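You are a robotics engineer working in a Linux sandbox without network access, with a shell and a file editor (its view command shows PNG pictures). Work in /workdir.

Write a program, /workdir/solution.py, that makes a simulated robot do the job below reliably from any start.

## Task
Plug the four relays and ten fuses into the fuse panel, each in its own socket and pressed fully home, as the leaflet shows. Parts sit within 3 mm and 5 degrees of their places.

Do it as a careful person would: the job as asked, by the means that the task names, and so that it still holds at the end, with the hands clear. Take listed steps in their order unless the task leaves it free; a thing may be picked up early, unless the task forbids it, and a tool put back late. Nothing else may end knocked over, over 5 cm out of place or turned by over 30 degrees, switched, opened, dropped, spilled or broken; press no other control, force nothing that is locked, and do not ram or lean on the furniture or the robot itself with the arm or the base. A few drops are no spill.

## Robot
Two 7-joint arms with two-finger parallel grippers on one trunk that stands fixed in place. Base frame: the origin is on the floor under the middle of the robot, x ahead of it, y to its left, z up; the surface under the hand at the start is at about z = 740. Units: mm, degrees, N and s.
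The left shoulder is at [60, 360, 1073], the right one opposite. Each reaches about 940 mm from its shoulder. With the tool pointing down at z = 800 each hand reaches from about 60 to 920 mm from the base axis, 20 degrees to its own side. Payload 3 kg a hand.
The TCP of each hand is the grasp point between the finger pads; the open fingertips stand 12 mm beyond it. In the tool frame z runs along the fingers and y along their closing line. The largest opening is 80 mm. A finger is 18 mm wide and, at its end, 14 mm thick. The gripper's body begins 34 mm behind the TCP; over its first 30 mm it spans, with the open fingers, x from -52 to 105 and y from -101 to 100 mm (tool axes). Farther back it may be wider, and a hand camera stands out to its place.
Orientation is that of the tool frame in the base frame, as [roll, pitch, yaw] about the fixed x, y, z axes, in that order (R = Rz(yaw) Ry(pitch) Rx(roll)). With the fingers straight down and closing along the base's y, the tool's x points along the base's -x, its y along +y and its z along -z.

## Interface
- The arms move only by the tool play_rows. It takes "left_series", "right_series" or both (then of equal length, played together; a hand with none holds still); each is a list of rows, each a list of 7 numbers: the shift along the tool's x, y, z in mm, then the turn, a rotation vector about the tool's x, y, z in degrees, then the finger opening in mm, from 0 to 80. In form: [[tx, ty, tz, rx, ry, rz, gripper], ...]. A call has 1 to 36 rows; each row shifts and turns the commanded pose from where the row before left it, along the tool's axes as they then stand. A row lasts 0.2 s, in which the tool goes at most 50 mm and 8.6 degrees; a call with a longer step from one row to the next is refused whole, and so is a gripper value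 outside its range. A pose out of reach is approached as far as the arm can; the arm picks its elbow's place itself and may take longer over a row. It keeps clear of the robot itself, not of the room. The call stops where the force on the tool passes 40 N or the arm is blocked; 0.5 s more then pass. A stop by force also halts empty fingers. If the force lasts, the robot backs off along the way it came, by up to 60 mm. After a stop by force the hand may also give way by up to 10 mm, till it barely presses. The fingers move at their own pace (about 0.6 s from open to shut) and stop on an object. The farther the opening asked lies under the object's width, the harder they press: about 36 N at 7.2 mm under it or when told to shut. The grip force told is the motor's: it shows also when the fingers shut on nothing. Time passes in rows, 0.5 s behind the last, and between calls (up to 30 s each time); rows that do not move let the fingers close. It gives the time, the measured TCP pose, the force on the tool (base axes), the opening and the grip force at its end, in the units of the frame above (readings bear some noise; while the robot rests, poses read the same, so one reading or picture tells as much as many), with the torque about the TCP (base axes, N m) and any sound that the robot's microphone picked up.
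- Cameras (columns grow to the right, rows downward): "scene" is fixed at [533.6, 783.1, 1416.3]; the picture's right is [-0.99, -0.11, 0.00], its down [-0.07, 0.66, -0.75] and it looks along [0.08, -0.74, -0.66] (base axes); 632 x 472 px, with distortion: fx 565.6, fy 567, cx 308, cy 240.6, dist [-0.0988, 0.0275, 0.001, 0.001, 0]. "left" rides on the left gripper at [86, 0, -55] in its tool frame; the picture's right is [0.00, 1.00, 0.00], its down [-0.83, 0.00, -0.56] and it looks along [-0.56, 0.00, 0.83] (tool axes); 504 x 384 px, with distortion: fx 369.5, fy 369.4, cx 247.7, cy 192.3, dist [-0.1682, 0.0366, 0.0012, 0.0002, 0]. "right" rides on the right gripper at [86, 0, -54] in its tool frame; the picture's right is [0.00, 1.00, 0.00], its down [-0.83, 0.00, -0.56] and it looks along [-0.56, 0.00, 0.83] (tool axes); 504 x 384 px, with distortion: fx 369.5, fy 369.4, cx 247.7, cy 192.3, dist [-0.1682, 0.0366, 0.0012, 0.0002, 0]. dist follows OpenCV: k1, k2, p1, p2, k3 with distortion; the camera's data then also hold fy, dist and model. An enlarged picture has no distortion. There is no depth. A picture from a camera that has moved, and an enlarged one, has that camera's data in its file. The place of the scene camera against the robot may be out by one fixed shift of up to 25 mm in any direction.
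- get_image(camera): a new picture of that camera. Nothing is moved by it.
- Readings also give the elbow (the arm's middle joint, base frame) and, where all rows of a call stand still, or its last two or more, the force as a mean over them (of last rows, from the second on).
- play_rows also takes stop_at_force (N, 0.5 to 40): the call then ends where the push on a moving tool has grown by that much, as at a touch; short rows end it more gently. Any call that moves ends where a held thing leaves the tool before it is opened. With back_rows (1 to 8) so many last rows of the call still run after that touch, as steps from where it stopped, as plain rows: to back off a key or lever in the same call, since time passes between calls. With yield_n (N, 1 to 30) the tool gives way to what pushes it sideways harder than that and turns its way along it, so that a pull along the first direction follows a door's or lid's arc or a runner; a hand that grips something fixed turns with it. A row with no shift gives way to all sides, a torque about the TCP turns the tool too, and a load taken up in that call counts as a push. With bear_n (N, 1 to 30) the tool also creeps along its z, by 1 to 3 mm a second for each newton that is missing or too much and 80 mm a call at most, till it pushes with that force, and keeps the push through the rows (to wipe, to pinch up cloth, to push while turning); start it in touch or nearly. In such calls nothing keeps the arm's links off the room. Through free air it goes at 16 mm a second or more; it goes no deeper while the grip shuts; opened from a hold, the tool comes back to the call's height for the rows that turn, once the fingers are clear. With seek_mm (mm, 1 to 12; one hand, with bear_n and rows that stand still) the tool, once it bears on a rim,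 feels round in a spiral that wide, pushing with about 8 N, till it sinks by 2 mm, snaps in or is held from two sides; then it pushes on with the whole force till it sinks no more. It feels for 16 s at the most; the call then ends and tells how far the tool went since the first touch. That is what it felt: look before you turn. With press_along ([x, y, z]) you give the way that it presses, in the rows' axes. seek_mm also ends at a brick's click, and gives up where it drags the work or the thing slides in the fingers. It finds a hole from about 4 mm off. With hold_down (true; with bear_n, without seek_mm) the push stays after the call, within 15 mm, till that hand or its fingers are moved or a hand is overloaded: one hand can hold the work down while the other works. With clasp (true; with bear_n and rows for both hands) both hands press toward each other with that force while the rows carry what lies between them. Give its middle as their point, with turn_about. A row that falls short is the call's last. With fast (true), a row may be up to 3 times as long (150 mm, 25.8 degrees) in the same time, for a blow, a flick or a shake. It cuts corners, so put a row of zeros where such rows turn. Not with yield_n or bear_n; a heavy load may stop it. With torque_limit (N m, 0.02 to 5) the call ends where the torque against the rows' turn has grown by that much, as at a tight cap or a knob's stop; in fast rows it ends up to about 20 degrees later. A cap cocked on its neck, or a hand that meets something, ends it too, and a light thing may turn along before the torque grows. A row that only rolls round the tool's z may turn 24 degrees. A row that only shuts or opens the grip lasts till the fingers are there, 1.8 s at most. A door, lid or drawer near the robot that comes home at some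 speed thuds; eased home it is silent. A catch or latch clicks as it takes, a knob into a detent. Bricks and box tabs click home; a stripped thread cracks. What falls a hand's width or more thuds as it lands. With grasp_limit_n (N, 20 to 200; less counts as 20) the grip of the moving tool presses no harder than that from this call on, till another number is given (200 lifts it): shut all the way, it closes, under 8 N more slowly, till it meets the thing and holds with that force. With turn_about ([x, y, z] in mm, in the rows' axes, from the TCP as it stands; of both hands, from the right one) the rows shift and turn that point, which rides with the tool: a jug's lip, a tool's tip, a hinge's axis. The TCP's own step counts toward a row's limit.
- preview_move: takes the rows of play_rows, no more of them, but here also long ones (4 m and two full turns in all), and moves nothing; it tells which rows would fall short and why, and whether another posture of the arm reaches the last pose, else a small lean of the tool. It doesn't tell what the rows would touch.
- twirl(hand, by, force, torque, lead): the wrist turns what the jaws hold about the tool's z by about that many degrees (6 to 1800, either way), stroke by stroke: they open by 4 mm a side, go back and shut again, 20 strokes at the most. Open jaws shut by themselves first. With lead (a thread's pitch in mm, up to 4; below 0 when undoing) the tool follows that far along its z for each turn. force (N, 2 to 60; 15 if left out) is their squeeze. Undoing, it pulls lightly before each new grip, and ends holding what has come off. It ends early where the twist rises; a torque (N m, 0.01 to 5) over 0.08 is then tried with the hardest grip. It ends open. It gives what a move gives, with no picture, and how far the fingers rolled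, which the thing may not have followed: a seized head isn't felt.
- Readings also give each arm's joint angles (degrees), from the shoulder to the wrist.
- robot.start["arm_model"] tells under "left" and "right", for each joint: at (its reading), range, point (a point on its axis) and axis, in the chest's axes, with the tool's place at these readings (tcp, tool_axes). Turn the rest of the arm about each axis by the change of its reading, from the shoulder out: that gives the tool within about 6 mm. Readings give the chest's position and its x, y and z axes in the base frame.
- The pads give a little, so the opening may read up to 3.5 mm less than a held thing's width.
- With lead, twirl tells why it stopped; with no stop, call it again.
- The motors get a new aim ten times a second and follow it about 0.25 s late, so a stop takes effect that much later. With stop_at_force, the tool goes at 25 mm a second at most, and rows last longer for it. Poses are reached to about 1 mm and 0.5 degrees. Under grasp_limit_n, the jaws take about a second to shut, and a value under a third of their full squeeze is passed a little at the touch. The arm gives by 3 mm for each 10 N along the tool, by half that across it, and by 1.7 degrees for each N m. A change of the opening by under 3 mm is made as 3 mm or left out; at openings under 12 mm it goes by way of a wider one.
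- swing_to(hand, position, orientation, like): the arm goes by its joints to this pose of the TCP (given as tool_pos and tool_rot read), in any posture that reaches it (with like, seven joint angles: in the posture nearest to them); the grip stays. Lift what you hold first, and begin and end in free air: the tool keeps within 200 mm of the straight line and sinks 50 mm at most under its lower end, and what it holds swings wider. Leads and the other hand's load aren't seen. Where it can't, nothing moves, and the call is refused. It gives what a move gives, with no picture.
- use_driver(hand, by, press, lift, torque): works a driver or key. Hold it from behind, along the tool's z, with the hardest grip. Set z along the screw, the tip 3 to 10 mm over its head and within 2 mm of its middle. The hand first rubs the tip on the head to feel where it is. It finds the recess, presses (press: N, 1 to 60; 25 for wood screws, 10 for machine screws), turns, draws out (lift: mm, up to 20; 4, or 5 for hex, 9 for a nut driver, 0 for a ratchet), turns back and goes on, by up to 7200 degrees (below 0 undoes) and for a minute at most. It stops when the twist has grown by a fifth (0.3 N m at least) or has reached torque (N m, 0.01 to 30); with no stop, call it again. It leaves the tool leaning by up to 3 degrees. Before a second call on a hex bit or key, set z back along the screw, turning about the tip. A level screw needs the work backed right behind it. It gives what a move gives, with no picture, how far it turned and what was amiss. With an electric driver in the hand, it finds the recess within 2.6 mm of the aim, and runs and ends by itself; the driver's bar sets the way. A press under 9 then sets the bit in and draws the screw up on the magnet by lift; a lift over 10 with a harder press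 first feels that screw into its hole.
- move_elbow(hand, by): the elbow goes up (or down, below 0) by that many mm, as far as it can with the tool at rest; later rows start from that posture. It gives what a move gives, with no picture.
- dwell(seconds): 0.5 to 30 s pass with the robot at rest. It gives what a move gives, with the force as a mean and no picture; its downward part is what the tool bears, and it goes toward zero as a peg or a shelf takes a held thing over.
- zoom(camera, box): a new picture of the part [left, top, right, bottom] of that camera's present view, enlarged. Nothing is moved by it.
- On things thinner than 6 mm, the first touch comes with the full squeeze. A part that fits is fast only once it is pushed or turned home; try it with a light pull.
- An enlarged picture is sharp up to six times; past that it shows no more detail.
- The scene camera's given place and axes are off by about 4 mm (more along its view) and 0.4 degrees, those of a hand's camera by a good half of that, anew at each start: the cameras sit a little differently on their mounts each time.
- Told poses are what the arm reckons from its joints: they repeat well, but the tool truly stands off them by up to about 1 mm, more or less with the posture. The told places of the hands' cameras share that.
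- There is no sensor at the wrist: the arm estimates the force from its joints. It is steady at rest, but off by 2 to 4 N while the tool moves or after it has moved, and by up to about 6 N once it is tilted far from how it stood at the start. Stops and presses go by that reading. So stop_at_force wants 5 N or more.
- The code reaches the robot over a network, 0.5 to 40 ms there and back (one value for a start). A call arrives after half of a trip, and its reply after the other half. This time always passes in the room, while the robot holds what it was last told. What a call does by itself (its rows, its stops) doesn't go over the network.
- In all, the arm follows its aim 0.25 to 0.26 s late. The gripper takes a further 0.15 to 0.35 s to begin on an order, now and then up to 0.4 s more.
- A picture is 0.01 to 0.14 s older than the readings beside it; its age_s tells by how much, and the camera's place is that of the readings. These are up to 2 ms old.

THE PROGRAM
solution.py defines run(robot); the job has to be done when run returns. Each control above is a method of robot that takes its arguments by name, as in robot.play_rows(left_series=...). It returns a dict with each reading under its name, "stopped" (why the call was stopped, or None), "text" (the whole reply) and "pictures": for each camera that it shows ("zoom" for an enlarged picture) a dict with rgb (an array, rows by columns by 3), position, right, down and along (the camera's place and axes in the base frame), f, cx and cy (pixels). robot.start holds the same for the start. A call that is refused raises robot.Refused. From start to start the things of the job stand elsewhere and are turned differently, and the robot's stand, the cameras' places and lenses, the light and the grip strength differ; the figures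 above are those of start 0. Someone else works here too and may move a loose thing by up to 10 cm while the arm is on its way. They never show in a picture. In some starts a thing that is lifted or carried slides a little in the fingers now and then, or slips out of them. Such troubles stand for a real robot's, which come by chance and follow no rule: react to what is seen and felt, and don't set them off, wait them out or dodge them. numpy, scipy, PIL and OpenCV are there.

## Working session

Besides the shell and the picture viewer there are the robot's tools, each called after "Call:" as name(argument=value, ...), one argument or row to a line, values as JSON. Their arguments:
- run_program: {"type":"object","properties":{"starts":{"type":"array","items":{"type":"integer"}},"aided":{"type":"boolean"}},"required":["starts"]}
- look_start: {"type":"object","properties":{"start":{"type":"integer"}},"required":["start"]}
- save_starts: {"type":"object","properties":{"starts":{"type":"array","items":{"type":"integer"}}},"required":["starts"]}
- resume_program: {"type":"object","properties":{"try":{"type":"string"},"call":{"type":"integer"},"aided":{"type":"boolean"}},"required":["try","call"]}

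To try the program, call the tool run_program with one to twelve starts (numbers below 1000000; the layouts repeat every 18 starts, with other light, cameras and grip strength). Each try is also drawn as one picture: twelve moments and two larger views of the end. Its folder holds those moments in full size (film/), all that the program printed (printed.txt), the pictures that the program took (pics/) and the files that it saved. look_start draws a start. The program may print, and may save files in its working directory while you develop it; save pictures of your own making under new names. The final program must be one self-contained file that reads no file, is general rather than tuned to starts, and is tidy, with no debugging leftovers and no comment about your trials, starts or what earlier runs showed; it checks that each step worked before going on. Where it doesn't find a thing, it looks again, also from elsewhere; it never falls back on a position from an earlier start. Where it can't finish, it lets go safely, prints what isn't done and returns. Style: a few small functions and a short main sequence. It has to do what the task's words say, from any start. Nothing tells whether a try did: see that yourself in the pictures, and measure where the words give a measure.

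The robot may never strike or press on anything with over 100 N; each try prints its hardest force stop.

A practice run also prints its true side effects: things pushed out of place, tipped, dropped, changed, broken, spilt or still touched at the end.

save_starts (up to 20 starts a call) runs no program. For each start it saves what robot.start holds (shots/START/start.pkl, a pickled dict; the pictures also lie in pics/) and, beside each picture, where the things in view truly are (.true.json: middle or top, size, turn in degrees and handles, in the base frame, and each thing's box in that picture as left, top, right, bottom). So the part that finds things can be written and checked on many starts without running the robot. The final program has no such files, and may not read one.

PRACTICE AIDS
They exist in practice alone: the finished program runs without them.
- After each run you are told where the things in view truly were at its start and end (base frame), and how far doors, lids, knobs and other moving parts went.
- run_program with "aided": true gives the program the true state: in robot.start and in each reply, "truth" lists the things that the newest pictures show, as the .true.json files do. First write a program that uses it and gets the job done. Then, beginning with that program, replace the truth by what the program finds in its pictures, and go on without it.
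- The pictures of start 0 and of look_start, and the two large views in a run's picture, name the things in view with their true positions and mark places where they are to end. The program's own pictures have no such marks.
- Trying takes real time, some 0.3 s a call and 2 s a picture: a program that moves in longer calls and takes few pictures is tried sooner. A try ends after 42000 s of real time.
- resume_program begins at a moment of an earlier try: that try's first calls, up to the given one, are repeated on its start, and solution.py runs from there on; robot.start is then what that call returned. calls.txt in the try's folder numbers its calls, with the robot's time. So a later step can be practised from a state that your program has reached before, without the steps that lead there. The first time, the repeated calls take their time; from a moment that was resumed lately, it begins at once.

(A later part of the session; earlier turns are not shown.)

```bash
cd /workdir && sed -n 1150,1730p solution.py
```

```text
            if b.half[:2].min() > 30 and top < self.panel[2, 3] + 1:
                over = (np.abs((points - b.pose[:3, 3]) @ b.pose[:3, :2]) < b.half[:2]).all(-1)
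                levels = np.maximum(levels, top * over)
        return np.concatenate([points[..., :2], levels[..., None]], -1)


def settled(shape, pose, boxes):
    """A pose that is nearly level, set exactly level on what is under it."""
    axis = np.abs(pose[2, :3]).argmax()
    if abs(pose[2, axis]) < 0.997:
        return pose
    pose = turned(pose, shape.middle, np.degrees(np.cross(pose[:3, axis] * np.sign(pose[2, axis]), UP)))
    under = near(boxes, apply(pose, shape.middle), shape.radius)
    tops = np.array([b.pose[2, 3] + b.half[2] for b in under] + [0.0]) - lowest(shape, pose)
    drop = tops[np.abs(tops).argmin()]
    return shift(z=drop) @ pose if abs(drop) < 3 else pose


# ---------------------------------------------------------------- finding things

# Where the left camera looks (panel x and y, distance, yaw, lean); the right one looks at the mirror image.
WIDE_SIGHTS = [(-170, 130, 380, 0, 18), (-170, 370, 380, 0, 18), (100, 370, 380, 0, 18), (110, 130, 380, 0, 12),
               (90, 20, 300, -170, 30)]
NEAR_SIGHTS = [(-90, 70, 270, 0, 6), (0, 170, 270, -90, 12), (95, 80, 270, -150, 18), (0, 50, 270, -30, 30),
               (-220, 250, 380, -60, 6), (170, 280, 380, -60, 6), (0, 480, 380, 0, 30)]


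def sightings(bench, sights, side):
    """The first arm's views of one side of the table."""
    arm, views = bench.arms[0], []
    for x, y, distance, yaw, lean in sights:
        with suppress(Trouble):
            point = apply(bench.panel, [x, side * y, -PANEL_HEIGHT])
            turns = np.array([0, -20, 20] if side == arm.side else range(-180, 180, 30))
            arm.view_from_above(point, distance, bench.boxes(), side * (yaw + turns), lean)
            views.append(arm.look())
    return views


def tour(bench, sights):
    """Both arms' views of their sides of the table, and of the other side if the camera there is dazzled."""
    views = []
    for arm, other in (bench.arms[:], bench.arms[::-1]):
        bench.use(arm)
        for side in [arm.side] + [other.side] * other.dazzled:
            views += sightings(bench, sights, side)
    return views


def two_views(bench, point, distance, span):
    """A view of a point from above and one from aslant."""
    arm = bench.arm_for(point)
    arm.view_from_above(point, distance, bench.boxes())
    first = arm.look(point, span)
    arm.view_from_above(point, distance, bench.boxes(), liked=-3, unlike=first)
    return [first, arm.look(point, span)]


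def table_grid(panel, height):
    return level_grid(apply(panel, [0, 0, height - PANEL_HEIGHT]), 570, 2)[115:-115]


def overview(views, grid, colours, blockers):
    """For each colour, how much the grid's points look like it in the views that see them; and how many views do."""
    total, count = np.zeros((len(colours), *grid.shape[:2])), np.zeros(grid.shape[:2])
    for view in views:
        pixels = view.project(grid)
        seen = view.inside(pixels)
        seen[seen] = view.sees(grid[seen], blockers)
        weight = seen * (1 - 0.95 * sample(view.burnt, pixels))
        total += weight * np.array([sample(likeness(view, colour), pixels) for colour in colours])
        count += weight
    return total / np.maximum(count, 0.01), count


def white_patch(views, grid, patch, border, turn_limit, blockers):
    """The score and pose on a grid of a white patch, given as a box, that has no other white within a border box."""
    cells = level_grid(np.zeros(3), 2 * int(border.half.max() * 0.65), 2)
    inner = np.clip(0.5 - gap(cells, [patch]) / 2, 0, 1)
    outer = (gap(cells, [border]) < 0) - inner
    pattern = inner - outer * inner.sum() / outer.sum()
    (white,), count = overview(views, grid, ["white"], blockers)
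    return best_places((white - 0.7) * (count > 0), grid, pattern, np.arange(-turn_limit, turn_limit + 1), 1)[0]


def find_holders(views, panel, holders, boxes):
    """Seek the empty holders in this order, clear of the boxes: their scores, and the boxes with theirs added."""
    scores = []
    for holder in holders:
        patch, border = (Box(np.eye(4), holder.half + more) for more in (0, 12))
        taken = [Box(b.pose, b.half + 8) for b in boxes]
        score, top = white_patch(views, table_grid(panel, 18), patch, border, 45, taken)
        scores.append(score)
        boxes = boxes + placed(top @ shift(z=-18), [Box(holder.pose, holder.half + [2.5, 2.5, 0])])
    return scores, boxes


def furniture(views, panel):
    """The boxes of the leaflet, found by the white margin along its foot, and of the two holders."""
    margin, border = box((0, 9), (-210, 210), (-9, 9)), box((-9, 9), (-230, 230), (-9, 9))
    score, foot = white_patch(views, table_grid(panel, 0), margin, border, 30, placed(panel, HOUSING))
    leaflet = placed(foot @ shift(-2), LEAFLET)
    tries = [find_holders(views, panel, order, leaflet) for order in itertools.permutations(HOLDERS)]
    scores, boxes = max(tries, key=lambda found: sum(found[0]))
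    if min(score, *scores) < 0.35:
        raise Trouble("the leaflet or a holder is not seen")
    return boxes


def family(part):
    """The colour by which a part is sought: black and grey count as one."""
    return part.colour if part.colour in HUES else "plain"


def patches(image, grid, least):
    """The middles of an image's patches of at least so many cells, the largest first."""
    strong = cv2.morphologyEx(np.uint8(image > 0.3), cv2.MORPH_OPEN, np.ones((2, 2)))
    count, labels = cv2.connectedComponents(cv2.dilate(strong, np.ones((2, 2))))
    weights = sorted((image * strong * (labels == k) for k in range(1, count)), key=np.sum, reverse=True)
    return [np.tensordot(w, grid, 2) / w.sum() for w in weights if w.sum() > least]


def spots(bench, views):
    """For each colour, the places that show it where nothing known lies. Greys show on wood, or by hiding print."""
    colours, table = sorted({part.colour for part in PARTS} & set(HUES)), table_grid(bench.panel, 3.5)
    grid, known = bench.ground(table) + 7 * UP, [Box(b.pose, b.half + 3) for b in bench.boxes()]
    blockers = bench.fixed + known[len(bench.fixed):]
    images = dict(zip(colours, overview(views, grid, colours, blockers)[0]))
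    bright = np.max([image for colour, image in images.items() if colour != "brown"], 0)
    apart = cv2.dilate(bright, np.ones((5, 5))) < 0.4
    found = {colour: patches(image * (apart if colour == "brown" else image == bright), grid, 3)
             for colour, image in images.items()}
    found["plain"] = patches(overview(views, table, ["plain"], known)[0][0] * apart, table, 12)
    marks = apply(bench.panel, PRINT + UP)
    blank = marks[overview(views, marks[None], ["blank"], blockers)[0][0, 0] > 0.3]
    crowds = norm(blank[:, None] - blank, axis=2) < 25
    if crowds.any() and crowds.sum(1).max() > 7:
        found["plain"].append(blank[crowds[crowds.sum(1).argmax()]].mean(0))
    return found


def body_points(shape, pose):
    steps = np.array(list(itertools.product(np.linspace(-0.35, 0.35, 5), repeat=3)))
    return apply(pose, shape.middle + steps * [shape.width, shape.thickness, shape.height])[None]


def tint(part, pose, views, blockers):
    """The share of a part's body that shows its colour in the views; None where they don't see it."""
    shares, count = overview(views, body_points(part.shape, pose), [family(part)], blockers)
    return shares[0][count > 0.5].mean() if (count > 0.5).mean() > 0.3 else None


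def inspect(bench, parts, point):
    """Look closely at a place, and give whichever of these parts lies there, with its pose noted."""
    foot, floor = bench.ground(point), bench.panel[2, 3] - PANEL_HEIGHT
    views, blockers = two_views(bench, foot + 6 * UP, 190, 90), near(bench.boxes(), foot, 200)
    fits = [(*locate(part, views, foot, floor, blockers), part) for part in parts]
    score, share, pose, part = max(fits, key=lambda found: found[0])
    body, colour = body_points(part.shape, pose), tint(part, pose, views, blockers)
    shade = np.median(sample(views[0].light, views[0].project(body)))
    shared = (gap(body, bench.part_boxes()) < -1).mean()
    if part.colour in GREYS:
        part = min(parts, key=lambda relay: abs(shade - {"black": -0.6, "grey": 0.05}[relay.colour]))
    if score < 0.6 or share < 0.55 or colour is not None and colour < 0.3 or shared > 0.15:
        raise Trouble("it is not there")
    bench.poses[part.name], bench.shades[part.name] = settled(part.shape, pose, bench.fixed), shade
    return part


def sort_greys(bench):
    """Of the two colourless relays, the darker is the black one."""
    names = [part.name for part in bench.loose() if part.colour in GREYS]
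    if len(names) == 2 and bench.shades["black relay"] > bench.shades["grey relay"]:
        for known in (bench.poses, bench.shades):
            known.update(zip(names, [known[name] for name in names[::-1]]))


def survey(bench, views):
    """Forget the loose parts that the views show are gone, and look closely where they show one that is not known."""
    sought = bench.missing()
    for part in bench.loose():
        colour = tint(part, bench.poses[part.name], views, bench.boxes(part))
        if colour is None or colour < 0.2:
            sought.append(part)
        if colour is not None and colour < 0.2:
            del bench.poses[part.name]
    tried = []
    for _ in range(3):
        places = []
        for colour, points in spots(bench, views).items() if sought else ():
            fresh = [point for point in points if all(norm(point - old) > 8 for c, old in tried if c == colour)]
            places += [(colour, point) for point in fresh[:sum(family(part) == colour for part in sought)]]
        for colour, point in sorted(places, key=lambda place: -bench.arms[0].side * place[1][1]):
            tried.append((colour, point))
            with suppress(Trouble):
                sought.remove(inspect(bench, [part for part in sought if family(part) == colour], point))
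    sort_greys(bench)


def find(bench, part):
    """Seek a part where it was last, then round that place, then all over the table."""
    last = bench.poses.pop(part.name, None)
    if last is not None:
        point = bench.ground(apply(last, part.shape.middle))
        with suppress(Trouble):
            return inspect(bench, [part], point)
        with suppress(Trouble):
            survey(bench, two_views(bench, point, 340, 400))
    for sights in (WIDE_SIGHTS, NEAR_SIGHTS):
        if part.name not in bench.poses:
            survey(bench, tour(bench, sights))
    if part.name not in bench.poses:
        raise Lost("it is not found")


def first_look(bench):
    """Look over the table ahead for the panel's rough pose; keep off all that the leaflet behind it may take up."""
    arm, level = bench.arms[0], TABLE_LEVEL + PANEL_HEIGHT
    bench.arms[1].swing(HOME)
    for x, y in ((660, 20), (600, -100), (680, 140), (520, 40)):
        arm.go([arm.eye_on(np.array([x, y, level]), 350, 0, lean) for lean in (12, 0)], [], np.array([0, 9]))
        pose, quality = find_panel(arm.look(), level)
        if quality > 0.5:
            panel = shift(*pose[:3, 3]) @ turn(z=untwist(pose)[5])
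            bench.place(panel, placed(panel, LEAFLET_ZONE))
            return
    raise Trouble("the panel is not found")


def colour_cast(bench, views):
    """How far the table's hue in the views is from that of wood."""
    grid, hues = table_grid(bench.panel, 1)[::5, ::5], [np.array([HUES["wood"]])]
    for view in views:
        pixels = view.project(grid)
        fair = view.sees(grid, bench.fixed) & (sample(view.clipped, pixels) == 0)
        hues.append(sample(view.chroma, pixels)[fair])
    return np.median(np.vstack(hues), 0) - HUES["wood"]


def tune(bench):
    """Feel the panel's height with the first arm, and fit its camera's pose and colour cast."""
    arm, boxes = bench.arms[0], bench.boxes()
    arm.go([hand_pose(apply(bench.panel, [-30, arm.side * 30, 32]), 0, 0)], boxes)
    arm.grip(20)
    if not arm.touch(moved(arm.aim, -40 * UP)):
        raise Trouble("the panel is not felt")
    panel = shift(z=arm.pose[2, 3] - 12 - bench.panel[2, 3]) @ bench.panel
    arm.opening, point, views = 80.0, apply(panel, [0, arm.side * 30, 0]), []
    arm.line(moved(arm.pose, 50 * UP))
    for yaw, lean in ((0, 18), (-70, 6), (70, 0)):
        arm.view_from_above(point, 210, boxes, arm.side * yaw * np.array([1, 0.7]), lean)
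        views.append(arm.look(point, 170))
    fingers = find_fingers(arm.look(arm.pose[:3, 3], 110), arm.width)
    arm.lens, panel = calibrate(views, panel, fingers, arm.lens)
    bench.place(panel, placed(panel, LEAFLET_ZONE))
    views = sightings(bench, WIDE_SIGHTS, arm.side)
    arm.cast, arm.dazzled = arm.cast + colour_cast(bench, views), any(view.burnt.any() for view in views)


def take_stock(bench):
    """Find the panel, what stands round it, and the parts."""
    first_look(bench)
    for arm in list(bench.arms):
        bench.use(arm)
        tune(bench)
    views = tour(bench, WIDE_SIGHTS)
    bench.place(bench.panel, furniture(views, bench.panel))
    survey(bench, views)


# ---------------------------------------------------------------- handling the parts

# Where the pins are tried in turn, along the tool's x and y.
SEARCH = [[(0.4, 0), (1.3, 0), (-0.5, 0)], [(0.4, 0), (0.4, 0.8), (0.4, -0.8)], [(0.9, 0), (2.1, 0), (-1.3, 0)]]


def check_grip(arm, plan):
    if not -4 < arm.width - plan.width < 2:
        raise Trouble("it is not well between the fingers")


def second_look(bench, part, arm):
    """The pose of a part that is about to be grasped; where it is hidden from here, the known one."""
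    pose = bench.poses[part.name]
    middle = apply(pose, part.shape.middle)
    view, boxes = arm.look(middle, 60), near(bench.boxes(part), middle, 150)
    if tint(part, pose, [view], boxes) is None:
        return pose
    seen, _ = relocate(part, view, pose, boxes, 8, np.arange(-12, 13, 4)[:, None] * UP)
    seen, share = fit_part(part.shape, [view], seen, boxes, (1, 1, 0.05, 0.01, 0.01, 2), (1, 0.7, 0.5))
    if share < 0.55:
        raise Trouble("it is not where it was")
    return seen


def pick(bench, part, plan):
    """Grasp a part and lift it. A grasp that fails is shunned till the part has been lifted."""
    bench.shunned.append(plan.tool)
    arm, down = bench.use(plan.arm), sinking(plan.tool)
    arm.approach(hover(plan.tool), plan.tool, bench.boxes())
    arm.grip(plan.width + 2 * plan.play)
    seen = second_look(bench, part, arm)
    tool, bench.poses[part.name] = seen @ inv(bench.poses[part.name]) @ plan.tool, seen
    low = tip_level(tool, plan.width) < lowest(part.shape, seen) + TIP_GAP + 0.6
    if not arm.line(moved(tool, -12 * down), moved(tool, -4 * down), step=5, stop_at_force=9):
        raise Trouble("the fingers met something")
    arm.touch(moved(tool, 3 * low * down))
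    level = arm.pose[2, 3] if arm.pose[2, 3] > tool[2, 3] - 2 else tool[2, 3]
    if level > arm.aim[2, 3] + 0.8:
        arm.line(moved(arm.aim, (level - arm.aim[2, 3]) * UP))
    arm.grip(0)
    arm.hold = inv(arm.pose) @ tool @ plan.hold
    arm.hold[1, 3] = plan.hold[1, 3]
    check_grip(arm, plan)
    bench.shunned.clear()
    arm.line(moved(arm.aim, -8 * down), moved(arm.aim, -45 * down), step=15)
    check_grip(arm, plan)


def let_go(arm):
    arm.hold = None
    arm.grip(arm.width + 6)
    arm.line(moved(arm.aim, 10 * UP), moved(arm.aim, 45 * UP))


def land(arm, tool, above, below):
    """Lower the hand till it touches, slowly from a little above a tool pose to a little below; True at a touch."""
    return arm.touch(moved(tool, above * UP), 9, 5) or arm.touch(moved(tool, -below * UP))


def put(bench, part, plan):
    """Lay the held part down at the plan's goal."""
    arm, tool = plan.arm, plan.goal @ inv(plan.arm.hold)
    arm.approach(moved(tool, 35 * UP), tool, bench.boxes(part))
    check_grip(arm, plan)
    land(arm, tool, 7, 3)
    bench.poses[part.name] = moved(plan.goal, (arm.pose - tool)[:3, 3] * [1, 1, 0])
    let_go(arm)


def check_roll(bench, part):
    """Look down on a relay that was just laid down, to be sure which way round its pins are."""
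    arm, pose, boxes = bench.arms[0], bench.poses[part.name], bench.boxes(part)
    pins = apply(pose, -5 * UP)
    arm.view_from_above(pins, 170, boxes)
    view = arm.look(apply(pose, 7 * UP), 75)
    rolls = [relocate(part, view, pose @ turn(z=roll), near(boxes, pins, 150), 4, np.outer((-4, 0, 4), UP))
             for roll in (0, 90, 180, 270)]
    bench.poses[part.name] = max(rolls, key=lambda found: found[1])[0]


def sight(bench, part, arm, goal):
    """Look at the held part with its pins on the panel: renew its pose in the hand, and give the socket's pose."""
    shape, held, boxes = part.shape, arm.pose @ arm.hold, near(bench.boxes(part), goal[:3, 3], 150)
    tips = -shape.pin * UP
    view = arm.look(apply(held, tips / 2), 55)
    panel = refit_panel(view, bench.panel, boxes + placed(held, shape.boxes))
    socket, closing = panel @ inv(bench.panel) @ goal, arm.pose[:3, 1]
    held = shift(z=-lowest(shape, inv(socket) @ held)) @ held
    tries = []
    for reach, tilts, slack in ((2, [0], 0.3), (6, range(-20, 21, 4), 3)):
        seen, _ = relocate(part, view, held, boxes, reach, np.outer(tilts, closing))
        seen = shift(z=-lowest(shape, inv(socket) @ seen)) @ seen
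        seen, share = fit_part(shape, [view], seen, boxes, np.r_[1, 1, 0.03, 0.3 + slack * np.abs(closing)],
                               (1, 0.7, 0.5, 0.3), tips)
        tries.append((share - slack / 30, seen))
        if share > 0.8:
            break
    share, seen = max(tries, key=lambda found: found[0])
    if share < 0.4:
        raise Trouble("it has shifted in the fingers")
    arm.hold = inv(arm.pose) @ seen
    return socket


def bear_down(arm, tool, force):
    """Sink on the upright line of a tool pose till that force is met; True where something snaps home first.

    The arm gives by turning about its shoulder, so the aim is led toward the shoulder as the load grows."""
    out = tool[:3, 3] - arm.chain.points[1]
    slant = 0.72 * out[2] * out * [1, 1, 0] / (out[:2] @ out[:2])
    while arm.aim[2, 3] > tool[2, 3] - 25 and arm.pose[2, 3] > tool[2, 3] - 0.5:
        sag = max(arm.pose[2, 3] - arm.aim[2, 3], 0)
        moving = arm.line(moved(tool, (arm.aim[2, 3] - 1.5 - tool[2, 3]) * UP + slant * min(sag + 0.8, 2 * sag)))
        if "snap" in (arm.heard or ""):
            return True
        if not moving or arm.force[2] > force or norm((arm.pose - tool)[:2, 3]) > 2.5:
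            break
    return False


def unload(arm, rise):
    """Take the push off, then rise."""
    arm.line(arm.pose, moved(arm.pose, rise * UP), step=5)


def feel_panel(bench, part, arm, goal):
    """Set the held part's pins down beside their slots and look: gives the socket's pose."""
    tool = goal @ inv(arm.hold)
    for aside in (-3.5, 4):
        beside = moved(tool, part.shape.pin * UP + aside * unit(tool[:3, 0] * [1, 1, 0]))
        if land(arm, beside, 7, 5):
            return sight(bench, part, arm, goal)
        arm.line(moved(beside, 7 * UP))
    raise Trouble("its pins do not meet the panel")


def probe(arm, part, socket, offset):
    """Try the pins at one place and push on if they enter: whether the part snapped home, and how proud it stands."""
    depth, tool = part.shape.pin, socket @ inv(arm.hold)
    tool = moved(tool, unit(tool[:3, :2].T * [1, 1, 0]).T @ offset)
    arm.line(moved(arm.aim, 2 * UP), moved(tool, (depth + 2) * UP), moved(tool, (depth + 1) * UP), step=3)
    home = bear_down(arm, tool, 12)
    if not home and arm.pose[2, 3] < tool[2, 3] + depth - 0.9:
        home = bear_down(arm, tool, 32)
    return home, arm.pose[2, 3] - tool[2, 3] if norm((arm.pose - tool)[:2, 3]) < 2 else depth - 1


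def plug(bench, part, plan):
    """Feel the held part's pins into their slots and push it in; True where it snapped home."""
    arm, depth, tool = plan.arm, part.shape.pin, plan.goal @ inv(plan.arm.hold)
    arm.approach(moved(tool, (depth + 30) * UP), tool, bench.boxes(part))
    for offsets in SEARCH:
        check_grip(arm, plan)
        socket = feel_panel(bench, part, arm, plan.goal)
        for offset in offsets:
            home, proud = probe(arm, part, socket, offset)
            if home or proud < 3:
                bench.poses[part.name] = socket
                unload(arm, 0)
                let_go(arm)
                return home
            if proud < depth - 0.9:
                unload(arm, depth + 6)
                break
            unload(arm, 3)
    raise Trouble("its pins do not find their slots")


def press(bench, part):
    """Press on a plugged part's head with shut fingertips, and feel whether it is home."""
    arm, socket = bench.arms[0], bench.poses[part.name]
    yaw = np.degrees(np.arctan2(-arm.aim[0, 1], arm.aim[1, 1]))
    tool = hand_pose(apply(socket, (part.shape.height + 12) * UP), yaw, 0)
    arm.grip(0)
    arm.line(moved(tool, (part.shape.pin + 8) * UP))
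    arm.touch(moved(tool, -3 * UP))
    home = bear_down(arm, tool, 33) or -1.5 < arm.pose[2, 3] - tool[2, 3] < 0.6
    unload(arm, 50)
    if not home:
        raise Trouble("it is not home")


def drag(bench, part):
    """Draw a part that the fingers can't take toward the open table."""
    pose = bench.poses[part.name]
    arm, opening, tool, way = plan_drag(bench.arms, part.shape, pose, bench.boxes(part), bench.shunned)
    bench.shunned.append(tool)
    bench.use(arm).grip(opening)
    arm.approach(moved(tool, 45 * UP), tool, bench.boxes())
    land(arm, tool, 6, 4)
    if arm.pose[2, 3] > tool[2, 3] + 8:
        raise Trouble("the fingers met something")
    arm.line(moved(arm.aim, -2 * UP), moved(arm.aim, way - 2 * UP), step=2.5, stop_at_force=15)
    bench.poses[part.name] = moved(pose, (arm.pose - tool)[:3, 3] * [1, 1, 0])
    arm.line(moved(arm.aim, 50 * UP))


def set_down(bench, part):
    """Lay the held part on a free spot of the table, or else on what is under it."""
    arm, boxes = bench.arms[0], bench.boxes(part)
    above = open_spot(bench.panel, boxes) + 70 * UP
    tools = np.array([hand_pose(above, yaw, lean) for yaw in range(-90, 91, 45) for lean in (0, 25, 50)])
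    with suppress(Trouble):
        arm.go(tools, boxes, 4 * np.abs((tools @ arm.hold)[:, 2, 2]))
    arm.touch(moved(arm.aim, (above[2] - 70 - arm.aim[2, 3]) * UP), 7, 3)
    bench.poses[part.name] = arm.pose @ arm.hold
    let_go(arm)


def recover(bench, part):
    """After trouble, rise and empty the hand."""
    arm = bench.arms[0]
    if arm.hold is not None:
        arm.grip(0)
        bench.poses[part.name] = arm.pose @ arm.hold
        arm.hold = arm.hold if arm.width > 1.5 else None
    arm.line(moved(arm.aim, 40 * UP), step=15)
    if arm.hold is not None:
        set_down(bench, part)


def advance(bench, part):
    """Take a part one step on its way: into the open, to the panel's edge, or home."""
    plan = plan_way(bench.arms, part, bench.poses[part.name], bench.panel, bench.boxes(part), bench.shunned)
    if plan is None or len(bench.shunned) % 4 == 3:
        drag(bench, part)
        find(bench, part)
        return
    pick(bench, part, plan)
    if plan.goal[2, 2] > 0.9:
        if not plug(bench, part, plan):
            press(bench, part)
        bench.home.add(part.name)
        return
    put(bench, part, plan)
    if plan.goal[2, 3] < bench.panel[2, 3]:
        find(bench, part)
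    elif part.shape is RELAY:
        check_roll(bench, part)


def fit_in(bench, part):
    """Get one part home. After each trouble it is sought afresh, and if trouble lasts, its surroundings too."""
    troubles, lost = 0, part.name not in bench.poses
    bench.shunned.clear()
    for _ in range(14):
        if part.name in bench.home:
            return
        try:
            if lost:
                find(bench, part)
            if lost and troubles % 3 == 2:
                survey(bench, two_views(bench, bench.poses[part.name][:3, 3], 340, 400))
            lost = part.name not in bench.poses
            if not lost:
                advance(bench, part)
        except Lost as trouble:
            print(f"{part.name}: {trouble}")
            return
        except MISHAPS as trouble:
            print(f"{part.name}: {trouble}; trying again")
            troubles, lost = troubles + 1, True
            attempt(recover, bench, part)


def review(bench):
    """Look at the panel: a part that doesn't show in its socket is not home after all."""
    arm = bench.arm_for(bench.panel[:3, 3])
    arm.view_from_above(bench.panel[:3, 3], 340, bench.boxes(), (0, -30, 30), 24)
    view = arm.look(bench.panel[:3, 3], 260)
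    for part in [part for part in PARTS if part.name in bench.home]:
        colour = tint(part, bench.poses[part.name], [view], bench.boxes(part))
        if colour is not None and colour < 0.15:
            print(f"{part.name}: it is not in its socket")
            bench.home.remove(part.name)
            del bench.poses[part.name]


def attempt(action, *arguments):
    """Try an action up to three times; True where it worked."""
    for _ in range(3):
        try:
            action(*arguments)
            return True
        except MISHAPS as trouble:
            print(trouble)
    return False


def complete(bench, parts):
    """Get these parts home and check them by sight, going once more over any that are not."""
    for _ in range(2):
        for part in parts:
            fit_in(bench, part)
        attempt(review, bench)
        if all(part.name in bench.home for part in parts):
            return


def run(robot):
    bench, due = Bench(robot), []
    if attempt(take_stock, bench):
        for step in STEPS:
            due += step
            complete(bench, due)
    bench.park()
    undone = [part.name for part in PARTS if part.name not in bench.home]
    print("Not done: " + ", ".join(undone) if undone else "All relays and fuses are home.")
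```

```bash
cd /workdir && awk '{ $1=""; $2=""; $3=""; print }' runs/037_start8036/calls.txt | sort | uniq -c; cat build.sh final.sh; ls tmp | head -80
```

```text
    510    play_rows
    222    swing_to
    106    zoom
#!/bin/sh
cd /workdir; cat src/[a-w]_*.py src/x_$1.py > solution.py; python -m pyflakes solution.py 2>/dev/null || python -c "import ast;ast.parse(open('solution.py').read())"
#!/bin/sh
cd /workdir; cat src/[a-w]_*.py | grep -v -E '^\s*(log\(|note\(|for view in views: note\()' > ${1:-solution.py}
python -c "import ast;ast.parse(open('${1:-solution.py}').read())"; awk 'length>120{print FILENAME":"NR": "$0}' ${1:-solution.py}
ba.py
ba8.pkl
core.py
data.py
e60.py
final.py
final_v1.py
final_v2.py
final_v3.py
final_v4.py
ik.py
lint.py
loc2.pkl
m_left0.png
m_left1.png
m_right0.png
m_right1.png
m_scene0.png
m_scene1.png
mont.py
notes.py
o2.py
o27.txt
o3.py
ortho.py
poses.pkl
s0.png
s1.png
s10.png
s11.png
s12.png
s13.png
s14.png
s15.png
s16.png
s17.png
s18.png
s19.png
s2.png
s20.py
s21.py
s22.py
s23.py
s24.py
s25.py
s3.png
s4.png
s5.png
s6.png
s7.png
s8.png
s9.png
sights.pkl
sights0.pkl
solution_030_debug.py
src_022
src_023
src_024
src_030
src_v2
src_v3
sub.py
t1.py
t10.py
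t11.py
t11_new.txt
t12.py
t13.py
t14.py
t15.py
t16.py
t17.py
t18.py
t2.py
t20.py
t21.py
t22.py
t23.py
t24.py
t25.py
```

```bash
cd /workdir && python - <<'E'
for run in ("037_start8036","035_start7007"):
    rows=[l.split() for l in open(f"runs/{run}/calls.txt")]
    t=0; out=[]
    for r in rows:
        d=float(r[1])-t; t=float(r[1])
        k={'play_rows':'p','swing_to':'S','zoom':'Z'}[r[3]]
        out.append((f"\n{r[0]}@{t:.0f}:Z " if k=='Z' else f"{k}{d:.1f} "))
    print(run, "".join(out)); print()
E
ls runs/037_start8036/pics | head -5; ls runs/037_start8036/pics | wc -l
```

```text
037_start8036 S1.4 S1.4 
3@3:Z S2.8 p1.3 p2.9 p1.5 S1.6 
9@13:Z S1.9 
11@15:Z S3.0 
13@18:Z 
14@18:Z S6.2 
16@24:Z S2.6 
18@27:Z S3.3 
20@30:Z S1.5 
22@32:Z S3.3 
24@35:Z S3.7 S2.3 p1.5 p3.1 p1.5 S1.7 
31@49:Z S1.9 
33@51:Z S3.1 
35@54:Z 
36@54:Z S6.2 
38@60:Z S2.5 
40@63:Z S3.3 
42@66:Z S1.7 
44@68:Z S3.0 
46@71:Z S3.2 
48@74:Z S1.8 
50@76:Z S2.6 
52@78:Z S1.7 
54@80:Z S2.9 
56@83:Z S2.8 S2.8 
59@89:Z S2.5 
61@91:Z S3.3 
63@95:Z S2.2 
65@97:Z S3.4 
67@100:Z S21.4 
69@122:Z S4.8 
71@126:Z S16.0 
73@142:Z S4.3 
75@147:Z S10.5 
77@157:Z S3.0 
79@160:Z S15.5 
81@176:Z S5.2 
83@181:Z S13.6 
85@195:Z S2.9 
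87@198:Z S6.5 
89@204:Z S2.6 
91@207:Z S13.8 
93@221:Z S5.3 
95@226:Z S6.6 
97@233:Z S2.9 
99@236:Z S6.7 
101@242:Z S2.1 S3.3 
104@248:Z S7.2 S3.2 
107@258:Z S5.0 
109@264:Z S7.7 
111@271:Z S5.7 
113@277:Z S9.3 
115@286:Z S2.6 
117@289:Z S13.5 
119@302:Z S4.6 
121@307:Z S9.7 
123@317:Z S3.8 
125@321:Z S10.8 p1.4 
128@333:Z p3.1 p0.9 p1.0 p1.3 S1.3 S3.7 p1.8 p1.6 p1.5 p1.1 S4.0 
140@354:Z S5.0 S1.2 S2.1 S2.1 p1.6 
146@366:Z p3.1 p1.2 p1.1 p1.5 S1.4 S2.1 S2.2 S0.9 p1.6 p1.8 
157@383:Z p1.6 p0.7 p0.7 p0.8 p0.7 p0.7 p0.8 p0.7 p0.7 p0.8 p0.7 p0.7 p0.8 p0.7 p0.7 p0.7 p0.8 p1.3 p1.4 p1.2 S4.0 S2.9 p1.2 
181@408:Z p3.1 p1.1 p1.0 p1.5 S1.0 S2.1 p2.5 p2.1 p1.1 p1.1 S2.6 
193@428:Z S4.0 S4.0 S1.0 p1.2 
198@438:Z p3.1 p1.0 p1.1 p1.3 S1.4 S2.1 S2.2 S0.9 p1.6 p1.9 
209@454:Z p1.4 p0.8 p0.7 p0.7 p0.8 p0.7 p0.7 p0.7 p0.8 p0.7 p0.7 p0.8 p0.7 p0.7 p0.8 p0.7 p1.3 p1.5 p1.1 S5.0 S2.8 p0.9 
232@480:Z p3.1 p1.1 p1.7 p1.3 S2.4 S1.9 p1.8 p2.1 p1.2 p1.1 S2.6 
244@500:Z S5.5 S3.7 S1.0 p1.2 
249@511:Z p3.2 p0.9 p1.1 p1.4 S1.3 S2.2 S2.1 S1.0 p1.5 p1.6 
260@528:Z p1.4 p0.8 p0.7 p0.7 p0.8 p0.7 p0.7 p0.8 p0.7 p0.7 p0.8 p0.7 p0.7 p0.8 p0.7 p0.7 p1.4 p0.9 p1.1 S5.6 S2.8 p0.9 
283@553:Z p3.1 p1.1 p1.1 p1.4 S1.4 S3.3 S1.0 p1.8 p1.9 p1.1 p1.2 S2.5 
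296@574:Z S6.4 S3.9 S1.0 p1.2 
301@586:Z p3.2 p0.9 p1.1 p1.4 S1.3 S2.2 S2.2 S1.0 p1.5 p2.0 
312@603:Z p1.6 p0.8 p0.7 p0.7 p0.8 p0.7 p0.7 p0.8 p0.7 p0.7 p0.8 p0.7 p0.7 p0.8 p0.7 p1.3 p1.2 p1.1 S2.6 S2.4 
333@624:Z S7.1 p1.2 
336@632:Z p3.1 p1.3 p0.8 p0.9 p1.3 S5.5 S1.7 p1.8 p1.6 p1.1 p1.2 S4.4 S3.6 p1.3 
351@662:Z p3.1 p1.7 p1.1 p1.5 S1.4 S2.1 S2.2 S0.9 p1.5 p2.0 
362@679:Z p1.4 p0.7 p0.8 p0.7 p0.7 p0.8 p0.7 p0.7 p0.8 p0.7 p0.7 p0.7 p0.8 p0.7 p1.1 p1.2 p1.1 S3.7 S2.3 p1.3 
383@701:Z p3.1 p1.8 p1.3 p1.4 S1.2 S1.3 S0.9 p1.7 p2.0 p1.1 p1.2 S2.6 S3.3 S1.0 p1.2 
399@726:Z p3.1 p1.7 p1.1 p1.3 S1.4 S2.2 S2.1 S0.9 p1.6 p1.9 
410@743:Z p1.9 p0.7 p0.7 p0.8 p0.7 p0.8 p0.7 p0.7 p0.7 p0.8 p0.7 p0.7 p0.8 p0.7 p0.8 p0.7 p1.1 p1.2 p1.1 S3.8 S1.6 p1.2 
433@766:Z p3.2 p1.7 p1.1 p1.3 S1.3 S3.5 p1.7 p2.1 p1.1 p1.1 S2.7 S3.4 S1.0 p1.3 
448@793:Z p3.1 p1.4 p0.7 p1.1 p1.4 S1.3 S2.2 S2.1 S1.0 p1.5 p1.9 
460@810:Z p1.8 p0.8 p0.7 p0.7 p0.8 p0.7 p0.7 p0.8 p0.7 p0.7 p0.7 p0.8 p0.7 p0.7 p1.2 p1.4 p1.1 S3.4 S2.4 p1.2 
481@832:Z p3.1 p1.5 p0.9 p1.3 S1.3 S3.9 p1.7 p2.1 p1.4 p1.1 S2.7 S3.3 S1.0 p1.3 
496@859:Z p3.1 p1.4 p0.7 p1.1 p1.4 S1.3 S2.1 S2.2 S1.0 p1.5 p1.9 
508@877:Z p1.7 p0.7 p0.7 p0.7 p0.8 p0.7 p0.8 p0.7 p0.7 p0.7 p0.8 p0.7 p0.7 p0.8 p1.1 p1.1 p1.2 S2.6 S3.1 
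528@897:Z S4.2 S2.7 p0.9 
532@905:Z p2.9 p1.6 p1.1 p1.3 S1.3 S4.7 p1.7 p1.8 p1.5 p1.2 S2.2 S3.4 S1.0 p0.9 
547@932:Z p2.9 p1.7 p1.1 p1.4 S1.4 S2.1 S2.2 S0.9 p1.6 p1.8 
558@949:Z p1.9 p0.7 p0.7 p0.7 p0.8 p0.7 p0.8 p0.7 p0.7 p0.7 p0.8 p0.7 p0.7 p1.2 p1.1 p1.3 S4.1 p1.2 
577@968:Z p2.9 p1.5 p1.1 p1.3 S1.3 S3.1 p1.8 p1.8 p1.1 p1.2 S3.1 S2.1 S1.1 p1.0 
592@992:Z p3.1 p1.3 p0.8 p1.1 p1.3 S1.4 S2.2 S2.2 S0.9 p1.5 p1.8 
604@1010:Z p1.5 p0.8 p0.7 p0.7 p0.7 p0.8 p0.7 p0.7 p0.8 p0.7 p0.7 p0.8 p0.7 p0.7 p0.7 p1.4 p1.1 p1.1 S4.1 p1.3 
625@1031:Z p3.1 p1.6 p1.1 p1.3 S1.4 S2.1 p1.7 p1.9 p1.1 p1.2 S3.5 S2.0 S1.0 p1.1 
640@1055:Z p2.9 p1.7 p1.1 p1.3 S1.4 S2.2 S2.2 S1.0 p1.5 p1.8 
651@1072:Z p1.6 p0.7 p0.8 p0.7 p0.7 p0.8 p0.7 p0.7 p0.7 p0.8 p0.7 p0.7 p0.8 p0.7 p1.0 p0.9 p1.2 p1.1 S3.0 S1.6 p1.2 
673@1093:Z p2.9 p1.7 p1.1 p1.3 S1.3 S2.2 p1.8 p1.9 p1.5 p1.1 S2.2 S3.3 p1.2 
687@1117:Z p3.2 p1.5 p1.3 p1.4 S1.4 S2.2 S2.1 S1.0 p1.6 p1.8 
698@1134:Z p1.8 p0.7 p0.8 p0.7 p0.7 p0.8 p0.7 p0.7 p0.8 p0.7 p0.7 p0.8 p0.7 p0.7 p0.8 p1.3 p1.1 p1.2 S2.9 S1.3 p1.3 
720@1156:Z p2.9 p1.6 p1.0 p1.3 S1.2 S3.1 p1.7 p1.8 p1.1 p1.1 S2.6 S3.3 p1.1 
734@1179:Z p3.1 p1.6 p1.2 p1.3 S1.6 S2.2 S2.2 S1.0 p1.5 p1.9 
745@1197:Z p1.9 p0.8 p0.7 p0.7 p0.8 p0.7 p0.7 p0.8 p0.7 p0.7 p0.7 p0.8 p0.7 p0.8 p1.3 p1.1 p1.1 p1.0 p0.9 p2.2 p0.7 p0.8 p0.7 p0.7 p0.8 p0.7 p0.7 p0.8 p0.7 p3.1 S4.4 p1.1 
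778@1231:Z p2.9 p1.4 p1.1 p1.4 S4.5 p1.7 p1.7 p1.1 p1.1 S3.6 S2.1 S1.0 p0.9 
792@1256:Z p3.0 p1.6 p1.1 p1.5 S1.4 S2.2 S2.2 S1.0 p1.5 p1.8 
803@1273:Z p1.7 p0.7 p0.8 p0.7 p0.7 p0.8 p0.7 p0.7 p0.7 p0.8 p0.7 p0.7 p0.8 p0.7 p0.7 p1.4 p1.1 p1.1 p1.2 p1.1 p2.2 p0.7 p0.8 p0.7 p0.7 p0.8 p0.7 p0.7 p0.8 p2.9 S2.6 S3.0 
836@1308:Z S3.0 S0.8 

035_start7007 S1.6 S2.5 
3@4:Z S2.7 p1.3 p3.3 p1.5 S1.8 
9@15:Z S2.0 
11@17:Z S3.1 
13@20:Z 
14@20:Z S5.8 
16@26:Z S2.3 
18@28:Z S3.0 
20@31:Z S2.4 
22@33:Z S4.0 
24@38:Z S3.0 S2.9 p1.4 p3.2 p1.4 S1.9 
31@51:Z S1.9 
33@53:Z S3.1 
35@56:Z 
36@56:Z S5.2 
38@62:Z S2.3 
40@64:Z S3.8 
42@68:Z S2.4 
44@70:Z S3.9 
46@74:Z S3.5 
48@78:Z S2.2 
50@80:Z S3.8 
52@84:Z S1.7 
54@86:Z S3.2 
56@89:Z S3.0 S1.7 
59@93:Z S2.2 
61@96:Z S3.1 
63@99:Z S2.5 
65@101:Z S3.3 
67@105:Z S20.7 
69@125:Z S2.6 
71@128:Z S9.5 
73@138:Z S3.5 
75@141:Z S15.2 
77@156:Z S2.8 
79@159:Z S5.8 
81@165:Z S3.5 
83@168:Z S16.6 
85@185:Z S2.5 
87@187:Z S6.9 
89@194:Z S2.9 
91@197:Z S14.3 
93@212:Z S2.7 
95@214:Z S13.5 
97@228:Z S2.7 
99@230:Z S5.8 
101@236:Z S2.9 
103@239:Z S7.2 S3.8 
106@250:Z S2.9 
108@253:Z S6.4 
110@260:Z S5.1 
112@265:Z S11.0 
114@276:Z S4.7 
116@280:Z S10.8 
118@291:Z S4.4 
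120@296:Z S11.7 
122@307:Z S3.8 
124@311:Z S10.9 p1.6 
127@324:Z p3.2 p1.1 p1.1 p1.3 S1.4 S3.9 p1.7 p1.7 p1.5 p1.2 S2.2 
139@344:Z S6.4 S4.8 p1.6 
143@357:Z p3.1 p0.9 p1.1 p1.4 S1.3 S4.0 S1.0 p1.5 p2.0 
153@373:Z p1.3 p0.7 p0.9 p0.7 p0.8 p0.7 p0.7 p0.7 p0.7 p0.8 p0.7 p0.7 p0.7 p0.8 p0.7 p0.7 p1.3 p1.1 p1.2 S4.4 S1.6 p1.2 
176@396:Z p3.1 p1.2 p1.1 p1.3 S1.3 S3.7 p1.7 p1.5 p1.5 p1.3 S3.3 
188@417:Z S7.0 S1.0 p1.2 
192@426:Z p3.1 p1.3 p1.2 p1.4 S1.6 S3.9 S1.2 p1.5 p1.9 
202@443:Z p1.4 p0.8 p0.7 p0.7 p0.7 p0.7 p0.8 p0.7 p0.7 p0.7 p0.8 p0.7 p0.7 p0.7 p0.8 p0.7 p1.3 p1.1 p1.2 S5.9 S4.2 p1.2 
225@471:Z p2.8 p1.0 p1.1 p1.3 S1.5 S5.1 S0.9 p1.8 p1.5 p1.5 p1.1 S2.4 
238@493:Z S6.9 S4.0 p1.3 
242@505:Z p3.1 p1.1 p1.2 p1.3 S2.1 S2.4 S2.4 S1.1 p1.5 p2.0 
253@523:Z p1.6 p0.8 p0.7 p0.7 p0.7 p0.7 p0.8 p0.7 p0.7 p0.7 p0.8 p0.7 p0.7 p0.7 p0.8 p1.3 p1.1 p1.1 S4.4 S2.5 p1.2 
275@546:Z p3.1 p1.2 p1.1 p1.3 S1.1 S1.3 p1.7 p1.9 p1.4 p1.1 S2.4 
287@564:Z S5.6 S4.6 S1.1 p1.3 
292@577:Z p3.1 p0.9 p1.1 p1.3 S1.4 S2.4 S2.4 S1.0 p1.5 p1.9 
303@594:Z p1.5 p0.8 p0.7 p0.7 p0.7 p0.7 p0.8 p0.7 p0.7 p0.7 p0.7 p0.8 p0.7 p0.7 p0.7 p1.3 p1.2 p1.1 S2.8 
323@612:Z S4.5 S4.4 p1.3 
327@622:Z p3.1 p1.3 p0.8 p1.1 p1.3 S1.7 S1.9 p2.5 p1.5 p2.0 p1.2 S2.8 S3.5 S1.0 p1.2 
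343@649:Z p2.9 p1.4 p0.7 p1.1 p1.5 S1.4 S2.3 S2.2 S1.0 p1.5 p1.9 
355@667:Z p1.4 p0.7 p0.8 p0.7 p0.7 p0.7 p0.7 p0.8 p0.7 p0.7 p0.7 p0.7 p0.8 p0.7 p0.7 p1.1 p1.2 p1.1 S7.0 S3.5 p1.9 
377@694:Z p3.2 p1.5 p1.6 p1.4 S1.1 S1.2 p1.8 p1.9 p1.6 p1.2 S3.6 S3.8 S1.7 p0.8 
392@720:Z p3.1 p1.5 p1.1 p1.4 S1.5 S2.4 S2.3 S1.0 p1.5 p2.1 
403@738:Z p1.4 p0.7 p0.8 p0.7 p0.7 p0.7 p0.8 p0.7 p0.7 p0.7 p0.7 p0.8 p0.7 p0.7 p0.7 p1.2 p1.1 p1.1 S4.7 S1.1 p1.2 
425@760:Z p2.9 p1.3 p0.7 p1.2 p1.3 S1.8 S1.2 p1.7 p2.1 p1.1 p1.1 S3.1 S3.8 S1.0 p1.3 
441@786:Z p3.1 p1.4 p0.7 p1.3 p1.3 S1.6 S2.4 S2.3 S0.9 p1.6 p1.9 
453@804:Z p1.5 p0.9 p0.7 p0.8 p0.7 p0.7 p0.7 p0.8 p0.7 p0.7 p0.7 p0.7 p0.8 p0.7 p0.7 p1.1 p1.2 p1.1 S2.9 S3.3 p1.9 
475@828:Z p2.8 p1.8 p0.9 p1.3 S2.7 S1.0 p1.7 p1.9 p1.1 p1.1 S3.2 S3.6 S1.0 p1.3 
490@853:Z p3.1 p1.7 p1.1 p1.3 S1.4 S2.4 S2.3 S1.0 p1.5 p1.9 
501@871:Z p1.5 p0.7 p0.8 p0.7 p0.7 p0.7 p0.8 p0.7 p0.7 p0.7 p0.8 p0.7 p0.7 p0.7 p1.2 p1.5 p1.1 S2.5 
520@888:Z S5.2 p1.2 
523@894:Z p3.1 p1.0 p0.9 p1.3 S1.8 S2.7 p1.7 p1.8 p1.1 p1.2 S4.5 p1.2 
536@917:Z p3.1 p1.6 p1.1 p1.4 S1.4 S2.4 S2.3 S1.0 p1.5 p1.8 
547@934:Z p1.8 p0.7 p0.7 p0.8 p0.7 p0.7 p0.7 p0.7 p0.8 p0.7 p0.7 p0.7 p0.8 p0.7 p0.9 p0.9 p1.1 p1.1 S3.0 S2.9 p1.2 
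569@957:Z p3.1 p1.6 p0.9 p1.3 S2.4 S1.0 p1.7 p2.0 p1.1 p1.1 S2.1 S3.8 p0.9 
583@980:Z p3.0 p1.3 p0.7 p1.1 p1.3 S1.4 S2.4 S2.4 S0.9 p1.6 p1.8 
595@998:Z p1.9 p0.7 p0.8 p0.7 p0.7 p0.7 p0.8 p0.7 p0.7 p0.7 p0.8 p0.7 p0.7 p0.7 p0.7 p0.8 p1.3 p1.3 p1.1 p1.1 p1.1 p2.2 p0.7 p0.7 p0.7 p0.7 p0.8 p0.7 p0.7 p0.7 p3.1 S1.9 S1.9 p1.1 
630@1032:Z p2.9 p1.9 p0.9 p1.3 S1.4 S2.1 S1.0 p1.7 p1.8 p1.1 p1.2 S2.2 S4.0 p1.3 
645@1057:Z p3.1 p1.4 p0.7 p1.1 p1.3 S1.4 S2.4 S2.4 S1.0 p1.5 p1.9 
657@1075:Z p1.7 p0.8 p0.7 p0.7 p0.7 p0.7 p0.8 p0.7 p0.7 p0.7 p0.8 p0.7 p0.7 p0.7 p0.8 p1.3 p1.4 p1.2 p1.1 p1.0 p2.1 p0.7 p0.7 p0.7 p0.8 p0.7 p0.7 p0.7 p0.8 p3.1 S3.6 p1.1 
690@1109:Z p3.1 p1.7 p1.1 p1.4 S1.1 S2.4 p1.7 p1.9 p1.6 p1.1 S2.4 S3.8 p1.2 
704@1133:Z p3.2 p1.6 p1.1 p1.3 S4.5 S1.0 p1.5 p2.0 
713@1150:Z p1.7 p0.8 p0.7 p0.7 p0.7 p0.7 p0.8 p0.7 p0.7 p0.7 p0.8 p0.7 p0.7 p0.7 p0.7 p1.4 p1.1 p1.1 S2.8 S2.1 p2.0 
735@1172:Z p2.9 p1.3 p0.7 p1.1 p1.4 S1.3 S3.1 S1.0 p1.7 p2.0 p1.4 p1.1 S2.4 S4.0 p1.2 
751@1198:Z p3.1 p1.6 p1.2 p2.1 S4.4 S1.7 p1.6 p1.7 
760@1216:Z p1.8 p0.7 p0.7 p0.7 p0.8 p0.7 p0.7 p0.7 p0.8 p0.7 p0.7 p0.7 p0.7 p0.8 p0.7 p1.3 p1.4 p1.2 p0.9 p0.9 p2.3 p0.8 p0.7 p0.7 p0.7 p0.8 p0.7 p0.7 p0.7 p3.2 S2.7 S3.4 p1.1 
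794@1252:Z p3.0 p1.3 p0.7 p1.1 p1.3 S1.3 S3.6 p1.8 p1.7 p1.4 p1.1 S2.3 S3.9 p1.2 
809@1278:Z p3.2 p1.4 p1.1 p1.4 S4.5 S0.9 p1.6 p1.9 
818@1294:Z p1.7 p0.7 p0.8 p0.7 p0.7 p0.7 p0.8 p0.7 p0.7 p0.7 p0.8 p0.7 p0.7 p0.7 p1.3 p1.2 p1.1 S3.5 
837@1312:Z S3.3 S0.8 

000_left.json
000_left.png
000_right.json
000_right.png
000_scene.json
218
```

```bash
cd /workdir && sed -n 660,670p runs/037_start8036/calls.txt && cat > solution.py <<'E'
def run(robot):
    print(robot.start["stopped"])
    print(robot.start["text"][:1500])
E
```

```text
660 1079.6 s play_rows
661 1080.4 s play_rows
662 1081.1 s play_rows
663 1081.8 s play_rows
664 1082.6 s play_rows
665 1083.3 s play_rows
666 1084.3 s play_rows
667 1085.2 s play_rows
668 1086.4 s play_rows
669 1087.5 s play_rows
670 1090.5 s swing_to
```

Call:
resume_program(
  try="037_start8036",
  call=666,
)

```text
start 8036: the program ran to its end; ended at 1084 s after 0 calls; force stops 1, the hardest at 40 N; side effects: blade green is still touched; picture: runs/038_start8036/film.png
truly, at the start (base frame, mm): black relay middle [580.0, 471.0, 754.0], turned 147.0 degrees; green relay middle [390.0, 239.0, 754.0], turned 24.0 degrees; grey relay middle [719.0, 278.0, 754.0], turned 79.0 degrees; yellow relay middle [690.0, 479.0, 754.0], turned -63.0 degrees; blue maxi fuse middle [706.0, -67.0, 744.0], turned 175.0 degrees; orange maxi fuse middle [743.0, -167.0, 744.0], turned -8.0 degrees; green maxi fuse middle [648.0, -290.0, 744.0], turned -157.0 degrees; red maxi fuse middle [452.0, -293.0, 744.0], turned 101.0 degrees; yellow blade fuse middle [666.0, -147.0, 743.0], turned 166.0 degrees; red blade fuse middle [392.0, -83.0, 743.0], turned -104.0 degrees; green blade fuse middle [459.0, -220.0, 743.0],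 turned -84.0 degrees; brown blade fuse middle [459.0, -49.0, 743.0], turned 66.0 degrees; blue blade fuse middle [577.0, -291.0, 743.0], turned 66.0 degrees; purple blade fuse middle [417.0, 50.0, 743.0], turned -146.0 degrees; fuse holder middle [585.0, -175.0, 749.0], turned -90.0 degrees; relay holder middle [585.0, 355.0, 749.0], turned -90.0 degrees
truly, at the end (base frame, mm): black relay middle [619.0, 178.0, 797.0], turned -90.0 degrees; green relay middle [619.0, 126.0, 798.0], turned -90.0 degrees; grey relay middle [619.0, 74.0, 798.0], turned -90.0 degrees; yellow relay middle [619.0, 22.0, 797.0], turned -90.0 degrees; blue maxi fuse middle [561.0, 192.0, 795.0], turned -90.0 degrees; orange maxi fuse middle [561.0, 166.0, 795.0], turned -90.0 degrees; green maxi fuse middle [561.0, 140.0, 795.0], turned -90.0 degrees; red maxi fuse middle [561.0, 114.0, 795.0], turned -90.0 degrees; yellow blade fuse middle [561.0, 82.0, 793.0], turned -90.0 degrees; red blade fuse middle [561.0, 65.0, 794.0], turned -90.0 degrees; green blade fuse middle [561.0, 49.0, 793.0], turned -90.0 degrees; brown blade fuse middle [459.0, -49.0, 743.0], turned 66.0 degrees; purple blade fuse middle [417.0, 50.0, 743.0], turned -146.0 degrees; fuse holder middle [585.0, -175.0, 749.0], turned -90.0 degrees; relay holder middle [585.0, 355.0, 749.0], turned -90.0 degrees; leaflet middle [860.0, 212.0, 873.0], turned -89.0 degrees
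stopped in row 1 (right hand): the force on the tool passed its limit at 40 N (the readings are from after the stop); the commanded pose is now the measured one
time: 1084.3
left_tool_pos: [454.7, 422.1, 1116.3]
left_tool_rot: [180.0, -0.2, 180.0]
left_contact_force: [-0.2, -0.1, 0.9]
left_wrist_torque: [0.02, 0.13, -0.09]
left_grip_width: 34.0
left_grip_force: 0.1
left_joint angles: [-8.6, -27.8, -0.3, 139.8, -0.2, 68.2, -8.8]
left_elbow: [-14.0, 349.0, 1391.0]
right_tool_pos: [561.0, 40.5, 804.2]
right_tool_rot: [-179.7, 11.8, -89.9]
right_contact_force: [0.3, -1.3, 0.4]
right_wrist_torque: [-0.06, 0.16, 0.07]
right_grip_width: 18.1
right_grip_force: 27.1
right_joint angles: [26.0, 37.1, 11.9, 111.4, 5.5, 25.2, -59.8]
right_elbow: [282.1, -232.9, 1277.3]
right joints allow a turn about the tool's z of: [210.0, -190.0]
chest position: [-0.1, 0.0, 1073.0]
chest axes: [[1.0, 0.0, 0.0], [0.0, 1.0, 0.0], [0.0, 0.0, 1.0]]
heard: snap
stops so far: 1, the hardest at 40 N
stopped in row 1 (right hand): the force on the tool passed its limit at 40 N (the readings are from after the stop); the commanded pose is now the measured one
```

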